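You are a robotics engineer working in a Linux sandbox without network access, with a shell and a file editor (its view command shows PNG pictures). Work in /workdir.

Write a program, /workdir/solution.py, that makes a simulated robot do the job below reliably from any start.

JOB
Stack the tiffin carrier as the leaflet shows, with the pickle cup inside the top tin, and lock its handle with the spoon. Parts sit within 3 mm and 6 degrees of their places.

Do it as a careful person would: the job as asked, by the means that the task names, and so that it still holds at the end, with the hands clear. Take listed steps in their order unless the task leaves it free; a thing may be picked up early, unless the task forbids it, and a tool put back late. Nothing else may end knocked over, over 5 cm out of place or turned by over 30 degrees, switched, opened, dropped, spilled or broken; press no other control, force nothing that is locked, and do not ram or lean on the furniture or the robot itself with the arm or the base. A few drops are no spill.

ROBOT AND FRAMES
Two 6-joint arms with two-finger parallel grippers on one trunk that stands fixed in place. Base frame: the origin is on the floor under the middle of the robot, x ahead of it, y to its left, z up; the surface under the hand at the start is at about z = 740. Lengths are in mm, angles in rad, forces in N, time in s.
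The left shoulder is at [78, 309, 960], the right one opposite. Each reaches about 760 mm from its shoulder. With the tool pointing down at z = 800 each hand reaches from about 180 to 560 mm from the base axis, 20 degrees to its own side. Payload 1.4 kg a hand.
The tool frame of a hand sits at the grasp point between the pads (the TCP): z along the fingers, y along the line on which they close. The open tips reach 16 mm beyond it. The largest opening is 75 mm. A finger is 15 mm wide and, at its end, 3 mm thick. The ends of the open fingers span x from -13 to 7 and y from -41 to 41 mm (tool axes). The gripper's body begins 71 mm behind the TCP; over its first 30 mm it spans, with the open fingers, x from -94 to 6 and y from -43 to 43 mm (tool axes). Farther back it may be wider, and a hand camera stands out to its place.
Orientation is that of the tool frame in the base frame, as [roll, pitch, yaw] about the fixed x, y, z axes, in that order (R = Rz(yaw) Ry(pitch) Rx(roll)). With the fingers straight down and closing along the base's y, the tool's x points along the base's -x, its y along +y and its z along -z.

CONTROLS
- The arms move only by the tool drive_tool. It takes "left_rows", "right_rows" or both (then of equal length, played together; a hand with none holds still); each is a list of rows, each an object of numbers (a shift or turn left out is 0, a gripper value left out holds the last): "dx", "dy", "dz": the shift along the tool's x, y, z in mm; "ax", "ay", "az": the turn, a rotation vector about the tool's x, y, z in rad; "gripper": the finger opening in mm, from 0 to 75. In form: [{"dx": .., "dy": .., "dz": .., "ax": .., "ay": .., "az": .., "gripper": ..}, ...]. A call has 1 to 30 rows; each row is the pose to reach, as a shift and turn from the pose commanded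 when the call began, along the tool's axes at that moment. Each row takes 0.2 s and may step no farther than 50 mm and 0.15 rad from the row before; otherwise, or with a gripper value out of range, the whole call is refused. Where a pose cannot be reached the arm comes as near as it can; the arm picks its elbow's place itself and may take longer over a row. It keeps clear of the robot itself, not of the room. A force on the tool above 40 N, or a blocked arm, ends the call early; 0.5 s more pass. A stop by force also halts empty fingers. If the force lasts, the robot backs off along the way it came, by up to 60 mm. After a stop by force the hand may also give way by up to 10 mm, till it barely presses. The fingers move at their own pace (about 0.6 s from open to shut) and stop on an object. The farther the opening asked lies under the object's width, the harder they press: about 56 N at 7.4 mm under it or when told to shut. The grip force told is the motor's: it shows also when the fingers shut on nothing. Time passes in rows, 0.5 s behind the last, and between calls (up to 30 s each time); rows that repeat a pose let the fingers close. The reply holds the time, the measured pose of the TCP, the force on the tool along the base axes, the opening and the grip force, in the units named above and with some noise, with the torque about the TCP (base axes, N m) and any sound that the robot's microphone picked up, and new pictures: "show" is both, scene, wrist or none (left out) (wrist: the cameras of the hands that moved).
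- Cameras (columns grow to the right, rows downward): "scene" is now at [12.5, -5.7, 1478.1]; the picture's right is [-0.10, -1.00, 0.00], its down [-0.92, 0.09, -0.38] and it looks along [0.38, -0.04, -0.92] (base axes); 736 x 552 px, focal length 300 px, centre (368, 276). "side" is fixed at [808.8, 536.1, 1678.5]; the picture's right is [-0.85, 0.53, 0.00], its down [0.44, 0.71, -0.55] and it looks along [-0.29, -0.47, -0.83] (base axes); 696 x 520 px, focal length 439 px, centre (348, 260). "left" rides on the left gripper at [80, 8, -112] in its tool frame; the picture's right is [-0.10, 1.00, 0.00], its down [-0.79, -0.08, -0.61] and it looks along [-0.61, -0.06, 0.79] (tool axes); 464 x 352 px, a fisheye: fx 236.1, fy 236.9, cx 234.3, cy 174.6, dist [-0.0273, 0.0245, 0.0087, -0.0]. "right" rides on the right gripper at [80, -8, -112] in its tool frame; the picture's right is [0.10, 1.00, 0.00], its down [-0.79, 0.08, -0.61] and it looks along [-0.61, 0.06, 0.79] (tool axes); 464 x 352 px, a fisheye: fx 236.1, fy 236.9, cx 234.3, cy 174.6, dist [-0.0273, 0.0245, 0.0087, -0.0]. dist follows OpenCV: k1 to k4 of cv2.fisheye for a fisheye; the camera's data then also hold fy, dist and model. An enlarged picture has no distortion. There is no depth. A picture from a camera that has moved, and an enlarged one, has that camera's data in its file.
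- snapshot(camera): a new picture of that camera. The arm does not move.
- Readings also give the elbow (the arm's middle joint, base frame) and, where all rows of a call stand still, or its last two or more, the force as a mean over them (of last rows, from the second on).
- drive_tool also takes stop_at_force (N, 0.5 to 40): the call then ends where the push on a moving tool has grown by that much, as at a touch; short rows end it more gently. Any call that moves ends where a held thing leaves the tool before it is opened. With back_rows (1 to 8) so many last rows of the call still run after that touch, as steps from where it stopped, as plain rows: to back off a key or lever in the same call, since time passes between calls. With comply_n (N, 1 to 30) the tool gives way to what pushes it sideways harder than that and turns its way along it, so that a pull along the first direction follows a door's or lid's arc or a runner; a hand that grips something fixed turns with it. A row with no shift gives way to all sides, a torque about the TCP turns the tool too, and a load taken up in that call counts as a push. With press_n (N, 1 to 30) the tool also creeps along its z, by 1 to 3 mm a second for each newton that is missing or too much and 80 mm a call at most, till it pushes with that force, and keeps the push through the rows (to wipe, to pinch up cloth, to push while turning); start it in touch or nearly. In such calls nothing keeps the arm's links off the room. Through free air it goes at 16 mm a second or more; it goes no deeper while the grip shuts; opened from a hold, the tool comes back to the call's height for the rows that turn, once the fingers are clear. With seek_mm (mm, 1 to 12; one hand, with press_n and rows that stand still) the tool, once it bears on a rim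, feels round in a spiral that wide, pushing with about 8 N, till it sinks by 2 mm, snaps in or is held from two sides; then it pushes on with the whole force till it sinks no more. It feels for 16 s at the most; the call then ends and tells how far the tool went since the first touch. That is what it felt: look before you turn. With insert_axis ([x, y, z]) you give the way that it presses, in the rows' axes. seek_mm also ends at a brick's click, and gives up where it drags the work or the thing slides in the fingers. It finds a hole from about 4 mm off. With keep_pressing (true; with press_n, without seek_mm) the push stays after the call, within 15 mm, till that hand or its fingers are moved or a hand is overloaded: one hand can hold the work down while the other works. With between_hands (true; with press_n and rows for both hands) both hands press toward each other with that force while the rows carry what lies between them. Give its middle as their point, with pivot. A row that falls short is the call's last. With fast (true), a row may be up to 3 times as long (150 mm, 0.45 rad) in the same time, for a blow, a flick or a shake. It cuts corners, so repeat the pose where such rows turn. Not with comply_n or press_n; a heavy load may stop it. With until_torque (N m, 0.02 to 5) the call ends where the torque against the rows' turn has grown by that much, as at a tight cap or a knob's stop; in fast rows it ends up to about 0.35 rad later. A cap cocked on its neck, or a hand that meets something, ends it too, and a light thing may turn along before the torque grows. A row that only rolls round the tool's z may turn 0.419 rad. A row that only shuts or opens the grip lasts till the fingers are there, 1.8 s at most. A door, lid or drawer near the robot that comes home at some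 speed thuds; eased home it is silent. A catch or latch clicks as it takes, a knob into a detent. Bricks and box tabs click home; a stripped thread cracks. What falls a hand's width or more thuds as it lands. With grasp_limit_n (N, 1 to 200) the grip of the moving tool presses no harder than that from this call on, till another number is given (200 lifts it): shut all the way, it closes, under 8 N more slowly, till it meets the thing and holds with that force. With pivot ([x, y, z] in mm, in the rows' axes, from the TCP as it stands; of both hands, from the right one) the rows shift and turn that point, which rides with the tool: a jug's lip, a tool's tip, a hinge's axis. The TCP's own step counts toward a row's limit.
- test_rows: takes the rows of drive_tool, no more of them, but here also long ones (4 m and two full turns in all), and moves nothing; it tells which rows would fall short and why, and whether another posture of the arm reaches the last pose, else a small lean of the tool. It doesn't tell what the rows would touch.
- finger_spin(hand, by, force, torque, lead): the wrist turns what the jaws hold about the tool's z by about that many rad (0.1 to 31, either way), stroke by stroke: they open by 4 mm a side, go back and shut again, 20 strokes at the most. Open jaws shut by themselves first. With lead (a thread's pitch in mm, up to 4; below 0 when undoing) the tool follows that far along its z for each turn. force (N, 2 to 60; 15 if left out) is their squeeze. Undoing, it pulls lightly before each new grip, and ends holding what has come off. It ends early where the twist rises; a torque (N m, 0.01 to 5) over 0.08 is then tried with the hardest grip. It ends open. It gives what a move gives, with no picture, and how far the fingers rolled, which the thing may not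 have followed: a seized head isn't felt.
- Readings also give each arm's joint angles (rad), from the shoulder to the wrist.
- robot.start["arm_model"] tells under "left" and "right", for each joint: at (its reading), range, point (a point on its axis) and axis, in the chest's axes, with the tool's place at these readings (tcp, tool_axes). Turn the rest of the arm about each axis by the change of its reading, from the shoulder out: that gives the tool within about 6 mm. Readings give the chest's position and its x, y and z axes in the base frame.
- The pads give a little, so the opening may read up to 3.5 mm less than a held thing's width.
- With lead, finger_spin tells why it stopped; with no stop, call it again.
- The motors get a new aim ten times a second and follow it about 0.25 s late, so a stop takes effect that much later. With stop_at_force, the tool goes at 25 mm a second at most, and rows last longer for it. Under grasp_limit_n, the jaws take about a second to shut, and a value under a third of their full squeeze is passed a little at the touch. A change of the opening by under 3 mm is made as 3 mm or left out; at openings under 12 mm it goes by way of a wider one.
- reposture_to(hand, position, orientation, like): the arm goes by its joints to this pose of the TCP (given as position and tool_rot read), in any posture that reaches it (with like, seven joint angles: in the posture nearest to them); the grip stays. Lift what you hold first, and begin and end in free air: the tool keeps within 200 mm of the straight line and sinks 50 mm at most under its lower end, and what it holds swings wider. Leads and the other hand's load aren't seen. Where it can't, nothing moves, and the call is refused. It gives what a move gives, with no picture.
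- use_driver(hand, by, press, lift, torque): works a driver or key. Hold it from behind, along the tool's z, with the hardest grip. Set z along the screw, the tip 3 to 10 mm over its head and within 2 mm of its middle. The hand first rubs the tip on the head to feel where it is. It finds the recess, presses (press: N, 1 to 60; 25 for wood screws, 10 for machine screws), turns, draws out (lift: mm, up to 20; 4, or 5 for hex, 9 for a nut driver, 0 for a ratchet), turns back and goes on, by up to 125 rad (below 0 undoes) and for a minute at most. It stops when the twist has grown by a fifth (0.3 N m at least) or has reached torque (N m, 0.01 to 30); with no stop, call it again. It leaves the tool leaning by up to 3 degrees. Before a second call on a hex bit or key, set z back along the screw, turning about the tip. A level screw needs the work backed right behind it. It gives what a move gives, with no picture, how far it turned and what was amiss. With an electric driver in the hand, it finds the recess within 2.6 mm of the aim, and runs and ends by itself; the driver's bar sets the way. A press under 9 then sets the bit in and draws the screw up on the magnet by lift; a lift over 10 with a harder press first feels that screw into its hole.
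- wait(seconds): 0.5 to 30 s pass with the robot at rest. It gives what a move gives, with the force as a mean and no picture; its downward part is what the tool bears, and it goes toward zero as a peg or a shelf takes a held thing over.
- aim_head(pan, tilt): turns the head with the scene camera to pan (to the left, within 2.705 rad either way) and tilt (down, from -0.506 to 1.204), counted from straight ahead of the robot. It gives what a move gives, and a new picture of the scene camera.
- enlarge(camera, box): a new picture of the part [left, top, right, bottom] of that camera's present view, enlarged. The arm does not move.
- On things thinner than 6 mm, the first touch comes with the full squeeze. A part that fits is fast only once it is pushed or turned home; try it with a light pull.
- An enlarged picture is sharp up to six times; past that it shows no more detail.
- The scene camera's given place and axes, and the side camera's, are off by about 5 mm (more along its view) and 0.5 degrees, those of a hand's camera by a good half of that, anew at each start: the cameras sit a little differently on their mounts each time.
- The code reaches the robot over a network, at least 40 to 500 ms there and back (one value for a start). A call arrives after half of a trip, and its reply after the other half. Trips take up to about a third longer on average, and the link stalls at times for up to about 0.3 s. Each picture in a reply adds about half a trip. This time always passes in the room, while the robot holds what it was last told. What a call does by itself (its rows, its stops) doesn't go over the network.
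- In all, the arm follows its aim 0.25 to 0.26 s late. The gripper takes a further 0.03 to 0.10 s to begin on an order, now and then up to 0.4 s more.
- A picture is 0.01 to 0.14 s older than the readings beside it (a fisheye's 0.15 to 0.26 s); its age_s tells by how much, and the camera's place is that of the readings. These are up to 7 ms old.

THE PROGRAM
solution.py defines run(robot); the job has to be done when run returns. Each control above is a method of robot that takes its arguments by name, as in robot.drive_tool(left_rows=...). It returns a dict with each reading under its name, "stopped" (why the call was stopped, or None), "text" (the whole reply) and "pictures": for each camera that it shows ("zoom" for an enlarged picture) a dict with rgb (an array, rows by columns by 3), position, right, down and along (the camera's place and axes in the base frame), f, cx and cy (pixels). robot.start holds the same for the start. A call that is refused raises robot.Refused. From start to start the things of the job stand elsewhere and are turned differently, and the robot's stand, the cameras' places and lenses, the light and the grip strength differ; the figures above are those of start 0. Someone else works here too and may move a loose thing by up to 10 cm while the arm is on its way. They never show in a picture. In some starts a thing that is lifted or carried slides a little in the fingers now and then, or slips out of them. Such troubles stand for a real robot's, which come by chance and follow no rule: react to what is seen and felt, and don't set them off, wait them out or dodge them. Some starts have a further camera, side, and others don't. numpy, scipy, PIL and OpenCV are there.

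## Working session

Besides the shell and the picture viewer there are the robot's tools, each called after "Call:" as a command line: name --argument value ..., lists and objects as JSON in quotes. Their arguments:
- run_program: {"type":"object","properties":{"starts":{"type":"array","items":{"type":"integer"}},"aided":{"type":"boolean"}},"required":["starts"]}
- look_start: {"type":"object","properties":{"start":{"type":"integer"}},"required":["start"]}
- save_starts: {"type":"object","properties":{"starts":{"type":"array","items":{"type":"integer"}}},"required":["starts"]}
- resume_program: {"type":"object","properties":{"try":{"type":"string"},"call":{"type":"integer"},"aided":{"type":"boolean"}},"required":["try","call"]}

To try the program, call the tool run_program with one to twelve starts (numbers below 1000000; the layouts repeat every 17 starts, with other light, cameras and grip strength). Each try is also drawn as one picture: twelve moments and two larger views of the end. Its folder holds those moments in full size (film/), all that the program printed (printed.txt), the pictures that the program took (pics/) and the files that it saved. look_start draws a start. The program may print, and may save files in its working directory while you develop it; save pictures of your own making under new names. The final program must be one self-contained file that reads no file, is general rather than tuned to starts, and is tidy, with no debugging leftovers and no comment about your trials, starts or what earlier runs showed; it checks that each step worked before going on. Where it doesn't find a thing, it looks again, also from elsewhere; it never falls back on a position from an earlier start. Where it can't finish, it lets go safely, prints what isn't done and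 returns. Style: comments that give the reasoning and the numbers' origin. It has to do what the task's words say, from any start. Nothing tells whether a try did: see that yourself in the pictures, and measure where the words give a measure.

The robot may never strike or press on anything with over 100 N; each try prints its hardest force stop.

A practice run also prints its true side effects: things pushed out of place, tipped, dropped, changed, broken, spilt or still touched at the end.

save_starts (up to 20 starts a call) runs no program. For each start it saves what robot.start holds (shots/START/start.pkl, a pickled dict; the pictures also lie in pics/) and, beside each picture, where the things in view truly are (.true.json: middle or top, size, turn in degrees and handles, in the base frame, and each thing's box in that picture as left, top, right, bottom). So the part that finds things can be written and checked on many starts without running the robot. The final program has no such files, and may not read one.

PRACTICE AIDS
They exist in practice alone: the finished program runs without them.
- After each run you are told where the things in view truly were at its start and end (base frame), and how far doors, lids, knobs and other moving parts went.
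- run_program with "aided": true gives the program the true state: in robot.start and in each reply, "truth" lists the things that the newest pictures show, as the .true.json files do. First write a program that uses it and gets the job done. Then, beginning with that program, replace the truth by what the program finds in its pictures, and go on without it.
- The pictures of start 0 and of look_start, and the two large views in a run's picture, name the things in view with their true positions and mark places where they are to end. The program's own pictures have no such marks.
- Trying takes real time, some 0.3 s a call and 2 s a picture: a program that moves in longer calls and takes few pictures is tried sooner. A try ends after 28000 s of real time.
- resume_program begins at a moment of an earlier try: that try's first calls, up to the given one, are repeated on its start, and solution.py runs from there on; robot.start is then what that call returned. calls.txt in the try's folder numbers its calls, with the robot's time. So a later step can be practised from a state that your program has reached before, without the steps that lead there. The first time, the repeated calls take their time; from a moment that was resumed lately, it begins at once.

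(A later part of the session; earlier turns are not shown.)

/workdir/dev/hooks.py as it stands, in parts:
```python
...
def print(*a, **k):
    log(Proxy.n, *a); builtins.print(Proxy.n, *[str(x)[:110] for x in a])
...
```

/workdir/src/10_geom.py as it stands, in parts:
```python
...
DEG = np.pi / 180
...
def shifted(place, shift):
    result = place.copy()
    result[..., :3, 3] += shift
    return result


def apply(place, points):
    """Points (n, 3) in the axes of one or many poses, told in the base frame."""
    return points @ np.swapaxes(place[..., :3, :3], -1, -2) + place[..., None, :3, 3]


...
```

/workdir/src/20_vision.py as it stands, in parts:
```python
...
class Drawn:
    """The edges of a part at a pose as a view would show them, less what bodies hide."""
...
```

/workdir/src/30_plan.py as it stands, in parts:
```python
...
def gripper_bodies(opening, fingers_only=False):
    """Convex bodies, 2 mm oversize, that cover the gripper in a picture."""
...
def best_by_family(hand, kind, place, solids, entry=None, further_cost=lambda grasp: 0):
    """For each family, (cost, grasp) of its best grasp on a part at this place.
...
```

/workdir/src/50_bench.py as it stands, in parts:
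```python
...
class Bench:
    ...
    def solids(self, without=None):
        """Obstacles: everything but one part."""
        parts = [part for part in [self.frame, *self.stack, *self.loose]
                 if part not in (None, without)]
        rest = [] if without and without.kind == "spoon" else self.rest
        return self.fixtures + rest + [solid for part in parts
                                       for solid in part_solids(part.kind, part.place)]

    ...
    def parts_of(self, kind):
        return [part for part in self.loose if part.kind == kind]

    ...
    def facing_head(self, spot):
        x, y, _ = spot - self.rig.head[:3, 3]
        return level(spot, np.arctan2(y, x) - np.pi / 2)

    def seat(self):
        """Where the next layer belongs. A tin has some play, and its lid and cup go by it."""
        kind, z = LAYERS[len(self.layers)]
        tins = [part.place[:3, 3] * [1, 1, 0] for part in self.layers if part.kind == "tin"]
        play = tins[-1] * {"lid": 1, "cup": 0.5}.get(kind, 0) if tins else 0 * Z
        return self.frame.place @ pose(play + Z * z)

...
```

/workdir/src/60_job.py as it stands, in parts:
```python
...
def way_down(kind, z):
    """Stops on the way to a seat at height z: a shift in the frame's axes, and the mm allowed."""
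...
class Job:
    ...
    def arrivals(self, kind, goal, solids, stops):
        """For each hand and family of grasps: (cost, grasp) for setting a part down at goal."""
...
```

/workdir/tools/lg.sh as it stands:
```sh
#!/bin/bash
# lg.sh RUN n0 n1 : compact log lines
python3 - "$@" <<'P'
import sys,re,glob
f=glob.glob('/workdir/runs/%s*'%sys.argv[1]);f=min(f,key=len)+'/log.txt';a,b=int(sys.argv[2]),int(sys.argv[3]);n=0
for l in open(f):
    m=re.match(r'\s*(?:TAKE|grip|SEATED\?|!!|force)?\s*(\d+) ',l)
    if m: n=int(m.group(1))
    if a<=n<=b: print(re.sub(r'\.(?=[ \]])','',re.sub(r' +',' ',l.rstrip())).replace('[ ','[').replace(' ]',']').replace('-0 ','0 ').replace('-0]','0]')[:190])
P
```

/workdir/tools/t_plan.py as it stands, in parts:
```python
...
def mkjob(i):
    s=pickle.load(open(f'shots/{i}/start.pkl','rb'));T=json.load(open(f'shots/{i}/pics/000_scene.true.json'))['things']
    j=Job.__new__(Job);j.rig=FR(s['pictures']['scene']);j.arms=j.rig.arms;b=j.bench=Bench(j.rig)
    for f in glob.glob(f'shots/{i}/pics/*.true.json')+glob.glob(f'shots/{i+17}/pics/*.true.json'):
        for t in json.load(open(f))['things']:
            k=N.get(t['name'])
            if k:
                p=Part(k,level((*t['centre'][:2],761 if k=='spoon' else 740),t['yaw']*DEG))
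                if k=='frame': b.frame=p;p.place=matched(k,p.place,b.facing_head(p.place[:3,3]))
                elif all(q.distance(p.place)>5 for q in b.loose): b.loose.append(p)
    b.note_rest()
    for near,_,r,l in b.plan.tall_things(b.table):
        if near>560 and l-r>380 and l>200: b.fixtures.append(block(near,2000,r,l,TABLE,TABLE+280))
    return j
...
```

```bash
cd /workdir && sed -i 's/j=Job.__new__(Job);/j=Job.__new__(Job);j.tried=[];/' tools/t_plan.py && cat > /tmp/t6.py <<'E'
__name__='x'
exec(open('/workdir/tools/t_plan.py').read())
j=mkjob(0);b=j.bench;b.loose=[p for p in b.loose if p.kind!='handle']
for x in(400,440):
    b.frame.place=b.facing_head(np.array([x,0,740.]));goal=b.seat();st=way_down('tin',5)
    A=j.arrivals('tin',goal,b.solids(),st);w=shifted(goal,st[1][0])
    print(x)
    for (h,((a,way),l)),(c,g) in sorted(A.items(),key=lambda t:t[1][0])[:14]:
        d=Drawn('tin',w,b.plan.view,[apply(w@g.tool,q) for q in gripper_bodies(g.width)])
        print('  ',h,round(a/DEG),way,round(l/DEG),'%.1f vis %.2f'%(c,len(d.pixels)/d.total),(goal@g.tool)[:2,3],[round(best_by_family(h,'tin',p.place,b.solids(p)).get(g.family,(np.inf,))[0],1).__float__() for p in b.parts_of('tin')])
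print([p.place[:2,3] for p in b.parts_of('tin')])
E
python3 /tmp/t6.py 2>&1 | tail -40; (python3 tools/t_plan.py 0 1 2 3 4 5 6 7 8 2>&1 | tail -9 > /tmp/a1 &  python3 tools/t_plan.py 9 10 11 12 13 14 15 16 2>&1 | tail -8 > /tmp/a2; wait); cat /tmp/a1 /tmp/a2
```

```text
400
   left 80 -1 50 4.3 vis 0.88 [453.9  -5.1] [5.5, inf, 0.1]
   right 100 1 50 4.7 vis 0.88 [453.7   6.6] [inf, 3.2, inf]
   left 120 -1 20 6.3 vis 0.91 [443.3  32.8] [inf, inf, 2.2]
   left 80 -1 40 6.4 vis 0.89 [454.1  -3.7] [2.0, inf, 0.3]
   right 60 1 20 6.8 vis 0.91 [444.3 -31.5] [inf, inf, inf]
   right 80 -1 50 9.2 vis 0.39 [346.1   5.1] [inf, inf, inf]
   right 70 -1 50 11.7 vis 0.32 [347.8  14.3] [inf, inf, inf]
   left 110 1 50 14.1 vis 0.32 [348.3 -15.9] [0.1, inf, 0.1]
   left 100 1 40 17.3 vis 0.21 [346.   -5.3] [0.4, inf, 0.0]
   right 80 -1 40 17.5 vis 0.21 [345.9   3.7] [inf, inf, inf]
   left 70 1 20 19.5 vis 0.20 [350.9  23.3] [inf, inf, 0.5]
   right 110 -1 20 19.7 vis 0.20 [351.6 -24.8] [inf, inf, inf]
   left 90 1 20 22.3 vis 0.17 [345.9   5.1] [2.0, inf, 1.0]
   right 90 -1 20 22.4 vis 0.17 [346.1  -6.7] [inf, inf, inf]
440
   right 80 -1 50 9.3 vis 0.38 [386.1   5.1] [inf, inf, inf]
   left 100 1 50 11.4 vis 0.38 [386.3  -6.6] [0.6, inf, 0.1]
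   right 70 -1 50 12.8 vis 0.29 [387.8  14.4] [inf, inf, inf]
   left 100 1 40 16.6 vis 0.22 [386.   -5.3] [0.4, inf, 0.0]
   right 80 -1 40 16.6 vis 0.22 [385.9   3.8] [inf, inf, inf]
   left 90 1 30 19.0 vis 0.19 [385.9   4.8] [2.8, inf, 0.0]
   right 90 -1 30 19.0 vis 0.19 [386.1  -6.2] [inf, inf, inf]
   left 90 1 20 22.7 vis 0.18 [385.9   5.2] [2.0, inf, 1.0]
   right 90 -1 20 22.8 vis 0.18 [386.1  -6.7] [inf, inf, inf]
   left 100 1 30 23.5 vis 0.14 [385.9  -4.7] [0.5, inf, 0.1]
   right 80 -1 30 23.5 vis 0.14 [385.8   3.2] [inf, inf, inf]
   left 110 1 40 26.1 vis 0.11 [387.8 -14.5] [0.1, inf, 0.0]
   right 70 -1 40 26.1 vis 0.11 [387.4  13.2] [inf, inf, inf]
   right 50 -1 40 27.4 vis 0.11 [395.1  30.4] [inf, inf, inf]
[array([590., 187.]), array([ 725., -180.]), array([599., 427.])]
0 [430.   0.] handle>(354,-418):R10/0 frame:R50/3 tin>(330,302):L30/13 tin:R50/10 lid:R30/4 tin:L50/10 lid:R30/4 tin>(330,302):R50/12 tin:L30/3 cup:L20/3 lid:L30/3 handle:R30/4 18s
1 [350.   0.] handle>(378,-418):R20/1 frame:L30/1 tin:L40/3 lid:R10/3 tin:L40/3 lid:L20/3 tin:R30/4 cup:L20/3 lid:R20/3 handle:R20/3 6s
2 [340. -60.] lid>(354,278):L20/1 frame:L20/0 tin:R20/5 lid:R10/3 tin:L50/6 lid:L20/4 tin:L30/2 cup:L20/3 lid:L30/4 handle:R20/3 5s
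3 [370.  40.] handle>(306,-394):R10/0 frame:L30/1 tin:L20/2 lid:L20/3 tin:L20/2 lid:L20/4 tin:R40/3 cup:L20/3 lid:R30/3 handle:R30/6 5s
4 [430.   0.] frame:R20/1 tin:R50/9 lid:R30/4 tin>(306,518):L10/12 tin:L50/9 lid:L30/4 tin:L30/2 cup:L20/3 lid:R30/4 handle:L40/7 25s
5 [420. -50.] lid>(450,-394):R20/0 frame:L30/1 tin:R50/14 lid:R20/3 tin:L50/12 lid:R20/3 tin:L30/10 cup:L30/4 lid:L38/5 handle:R30/5 16s
6 [350.   0.] handle>(330,-586):R10/0 frame:R20/0 tin:L20/2 lid:L10/3 tin:L20/3 lid:R20/3 tin:R20/2 cup:R30/3 lid:R20/3 handle:R20/3 5s
7 [420.  10.] handle>(378,-394):R30/2 frame:L30/1 tin:L50/7 lid:L20/4 tin:L50/7 lid:R30/4 tin:R30/2 cup:L20/3 lid:R30/4 handle:R30/4 7s
8 [350.   0.] lid>(330,-250):R10/1 frame:L20/1 tin:L40/4 lid:R10/3 tin:L40/3 lid:R20/3 tin:R30/4 cup:L20/3 lid:L20/3 handle:R20/6 7s
9 [360. -20.] lid>(378,-250):R10/0 frame:L20/0 tin:L50/4 lid:R10/3 tin:L50/4 lid:L20/4 tin:L40/4 cup:L20/3 lid:R38/4 handle:L30/8 5s
10 [350.   0.] handle>(450,350):L0/0 frame:L20/0 tin:L20/3 lid:R10/3 tin:L20/3 lid:R20/3 tin:R20/9 cup:L20/3 lid:L20/3 handle:L20/3 6s
11 [370.   0.] lid>(354,-370):R10/0 frame:L30/1 tin:L40/4 lid:R20/3 tin>(546,542):L30/7 tin:L40/4 lid:R20/3 tin:R30/3 cup:L20/3 lid:L20/3 handle:L20/4 8s
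12 [350.   0.] frame:L20/0 tin:L40/3 lid:R10/3 tin:L40/3 lid:R20/3 tin:L40/2 cup:L20/3 lid:L20/3 handle:L30/6 5s
13 [360.  70.] frame:R30/1 tin:L20/2 lid:L10/3 tin:L20/2 lid:R30/4 tin:R30/2 cup:L20/3 lid:R30/4 handle:L20/4 5s
14 [430.  20.] handle>(378,-418):R30/2 frame:L20/2 tin:L50/9 lid:L30/4 tin:R50/12 lid:L30/4 tin:L30/2 cup:L20/3 lid:R30/4 handle:R30/5 16s
15 [350.   0.] handle>(306,-322):R20/2 frame:L30/1 tin:R40/2 lid:R10/3 tin:L40/3 lid:R20/3 tin:L20/1 cup:L20/3 lid:L20/4 handle:R20/4 6s
16 [350.   0.] handle>(306,446):L10/0 frame:L30/1 tin:R40/3 lid:R10/3 tin:L30/3 lid:R20/3 tin:L20/2 cup:L20/3 lid:L20/3 handle:L20/3 7s
```

```bash
cd /workdir && grep -n "TAKE\|Trying" runs/021_start0/log.txt | cut -c1-120 | head -8; tools/lg.sh 021_start0 50 100 | grep -v examine | cut -c1-150 | head -32; echo; tools/lg.sh 021_start10 227 272 | cut -c1-150 | grep -v examine | head -40
```

```text
17:TAKE 25 t=8 handle left [445.4 -21.  740. ] -> [378. 350. 740.] lean 20 cost 0.6 across
32:TAKE 53 t=60 frame right [617.7  10.4 740. ] -> [440.   0. 740.] lean 50 cost 2.9 -90
52:93 Trying again: the frame isn't seen in the hand
56:TAKE 98 t=138 frame left [635.   13.  739.9] -> [440.  -0. 740.] lean 40 cost 3.5 180
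73:TAKE 128 t=187 tin left [609.7 432.7 740. ] -> [438.8   0.1 745. ] lean 40 cost 17.3 [1.7 1. ]
99:172 Trying again: the tin doesn't line up with its place
104:TAKE 178 t=295 frame right [394.5  -0.3 739.9] -> [440.   0. 740.] lean 30 cost 0.6 90
106:180 Trying again: the frame isn't where it was
TAKE 53 t=60 frame right [617.7 10.4 740] -> [440 0 740] lean 50 cost 2.9 -90
 55 sight_part frame 0.81/0.70 [605.7 20.1 753.9] t3.2 y-34 d[-12 9.7 14] r[3.2 -0.5 -1.9] F[-2 -1 0] T 605 5 740 y-32 t0
 59 sight_part frame 0.70/0.57 [617.3 11.2 740.7] t0.3 y-33 d[-0.5 0.8 0.8] r[0.1 0.2 -1.1] F[-3 -1 -2] T 605 5 740 y-32 t0
 61 sight_part frame 0.74/0.59 [616.7 12.1 740.4] t0.1 y-32 d[-1.1 1.7 0.4] r[0.1 0 0.2] F[-1 -1 0] T 605 5 740 y-32 t0
 66 sight_part frame 0.70/0.56 [617.6 10 741.9] t0.2 y-32 d[-0.1 -0.5 1.9] r[0.2 0.1 0.3] F[3 2 0] T 605 5 740 y-32 t0
 68 sight_part frame 0.70/0.56 [616.9 11.7 739.9] t0.1 y-32 d[-0.8 1.3 -0.1] r[-0.1 0.1 -0.2] F[4 1 0] T 605 5 740 y-32 t0
 70 sight_part frame 0.68/0.55 [618.7 9 740.3] t0.1 y-32 d[0.9 -1.4 0.3] r[0 -0.1 0.1] F[5 2 0] T 605 5 740 y-32 t0
 grip 71 0 -> 2.7 shift [16.8 -2.4 -13.5] skew [-3.5 0.1 2.6] sag [0.3 -7.5 -0.4 -0.7 0.2 -0.5] F [4 1.6 -0.1]
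 73 sight_load frame 0.74/0.50 [601.9 2.4 749.7] t3.3 y-33 d[-0.5 0.2 -0.8] r[0.1 0.1 -0.4] F[7 2 -2] T 593 0 748 y-32 t3
 in hand off [0.7 0.5 0.5] [0.2 0 0.4]
 75 sight_load frame 0.78/0.53 [432.5 2 760.7] t1.7 y-89 d[0.2 0.1 -0.1] r[0 -0.1 -0.1] F[3 2 -2] T 436 -13 758 y-86 t6
 in hand off [0.6 0.6 0.7] [0.2 -0.2 0.5]
 76 watch frame 0.75/0.63 [441.9 -15.8 757.9] t5.6 y-87 d[9.5 -17.8 -2.8] r[-4.7 1.5 2.3] F[3 2 -2] T 436 -13 758 y-86 t6
 81 watch frame 0.56/0.42 [442.8 -0.6 743.3] t0.5 y-90 d[5 0.6 -2.7] r[-0.3 -0.6 -0.9] F[2 2 -2] T 432 -5 742 y-89 t0
 83 watch frame 0.58/0.40 [440.7 -1.5 748] t0.0 y-96 d[0.9 -0.5 -0.6] r[0.3 -0.2 -7.2] F[2 4 -2] T 430 -6 748 y-88 t0
 85 watch frame 0.31/0.23 [438.2 0.2 747.1] t0.3 y-96 d[-0.5 2.6 -0.1] r[0 -0.2 -6.3] F[2 4 -2] T 428 -4 746 y-81 t0
 86 sight_load frame 0.81/0.55 [444.5 -2.2 743.9] t0.4 y-90 d[5.7 0.2 -3.3] r[0.1 -0.8 0.1] F[2 4 -2] T 428 -4 746 y-81 t0
 in hand off [-0.6 0.8 7.2] [0.1 -0.9 0.5]
 87 watch frame 0.31/0.25 [437.6 0 745.8] t2.3 y-90 d[-6.8 2.2 1.9] r[-1.7 1.7 -0.6] F[2 4 -2] T 428 -4 746 y-81 t0
 grip 91 24 -> 23.7 shift [6.6 -1.5 -3.6] skew [-1.3 0.3 -1.2] sag [0 -6.1 -4.1 -4.5 -8.4 3.3] F [-2.3 -1.1 2]
93 Trying again: the frame isn't seen in the hand
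TAKE 98 t=138 frame left [635 13 739.9] -> [440 0 740] lean 40 cost 3.5 180
 100 sight_part frame 0.78/0.78 [627.1 0.8 747.2] t1.6 y-30 d[-7.9 -12.2 7.2] r[0 -1.6 -1.5] F[-3 2 -1] T 623 8 740 y-28 t0

SEATED? 227 3 lid [1.1 0.8 0.6] [0 -0.3 0]
 -> True
TAKE 228 t=371 tin left [592.2 -71.8 740] -> [353.4 1.9 836.9] lean 50 cost 8.2 [1.7 1]
 230 sight_part tin 0.98/0.98 [580.6 -82 743.6] t3.3 y-73 d[-11.7 -10.2 3.6] r[-2.7 1.8 2.5] F[-4 2 0] T 586 -75 740 y104 t0
 233 sight_part tin 0.94/0.92 [593.4 -71.6 741.4] t0.2 y-75 d[1.2 0.3 1.4] r[-0.2 0 0.9] F[-2 2 0] T 586 -75 740 y104 t0
 grip 238 0 -> 3.5 shift [8.2 8 -5.4] skew [2.9 -1.8 -3.4] sag [-0.7 -2.6 -4.8 2.3 0.3 -1] F [1.8 -1.4 -0.5]
 in hand off [0 0 0] [0 0 0]
 in hand off [0 0 0] [0 0 0]
 241 watch tin 0.97/0.38 [357.1 17.2 940.9] t3.2 y-95 d[3.3 11.7 1.3] r[2.2 -1.7 -0.2] F[2 0 0] T 356 9 937 y85 t3
 241 watch frame 0.80/0.46 [353.5 1.9 739.9] t0.0 y-96 d[0 0 0] r[0 0 0] F[2 0 0] T 347 -4 740 y-94 t0
 246 watch tin 0.97/0.39 [351.7 2.2 921.1] t0.5 y-96 d[-1.3 -0.3 0.1] r[0 0.1 -0.1] F[-1 1 -2] T 351 -5 916 y85 t0
 246 watch frame 0.72/0.36 [353.5 1.9 739.9] t0.0 y-105 d[0 0 0] r[0 0 -9.3] F[-1 1 -2] T 347 -4 740 y-94 t0
 248 watch tin 0.97/0.43 [353.8 2 922.9] t0.4 y-105 d[0.3 -1.3 0.3] r[-0.1 -0.1 -0.1] F[-3 1 -2] T 352 -5 919 y76 t1
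 248 watch frame 0.68/0.34 [353.5 1.9 739.9] t0.0 y-111 d[0 0 0] r[0 0 -5.4] F[-3 1 -2] T 347 -4 740 y-94 t0
 253 watch tin 0.99/0.47 [354.9 2.8 923.4] t0.1 y-110 d[1 0.8 0.2] r[-0.2 0.1 0.1] F[1 0 -1] T 354 -4 919 y70 t1
 253 watch frame 0.62/0.34 [353.5 1.9 739.9] t0.0 y-105 d[0 -0.1 0] r[0 0 5.6] F[1 0 -1] T 347 -4 740 y-94 t0
 255 watch tin 0.97/0.43 [352.6 2 924] t0.3 y-105 d[0 0.8 0.3] r[0.2 0 0.1] F[3 -2 0] T 352 -5 919 y75 t1
 255 watch frame 0.67/0.37 [353.5 1.9 739.9] t0.0 y-108 d[0 0.1 0] r[0 0 -3.1] F[3 -2 0] T 347 -4 740 y-94 t0
 257 watch tin 0.97/0.45 [352.9 1.6 900.1] t0.3 y-108 d[-0.9 -1.5 0.4] r[0 0 -0.2] F[0 0 0] T 351 -6 895 y73 t1
 257 watch frame 0.76/0.34 [353.5 1.9 739.9] t0.0 y-100 d[0 -0.1 0] r[0 0 7.8] F[0 0 0] T 347 -4 740 y-94 t0
 260 watch tin 0.97/0.42 [352.7 2.7 899.9] t0.3 y-100 d[0 1.6 0.2] r[0.2 0.2 0.2] F[0 0 -2] T 352 -5 894 y80 t1
 260 watch frame 0.79/0.35 [353.7 2 739.9] t0.0 y-97 d[0.2 0.1 0] r[0 0 3.3] F[0 0 -2] T 347 -4 740 y-94 t0
 264 watch tin 0.96/0.41 [353.8 2.1 900] t0.1 y-97 d[-0.5 0.1 0.2] r[0.1 0 0] F[2 -1 0] T 353 -5 894 y84 t1
 264 watch frame 0.71/0.30 [353.4 1.9 739.9] t0.0 y-104 d[-0.3 0 0] r[0 0 -7.3] F[2 -1 0] T 347 -4 740 y-94 t0
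 266 watch tin 0.97/0.44 [354 0.4 899.5] t0.5 y-104 d[-0.3 -1.4 0.2] r[-0.3 0 -0.1] F[-4 1 0] T 353 -6 894 y77 t2
 266 watch frame 0.82/0.31 [353.4 1.8 739.9] t0.0 y-113 d[-0.1 -0.1 0] r[0 0 -8.5] F[-4 1 0] T 347 -4 740 y-94 t0
 grip 270 22 -> 22.3 shift [0.1 0.7 0.1] skew [0.2 -0.1 0] sag [-0.9 -3.3 -1.9 -7.4 -1.6 -0.9] F [-4.3 3.1 1.7]
272 Trying again: the tin doesn't line up with its place
```

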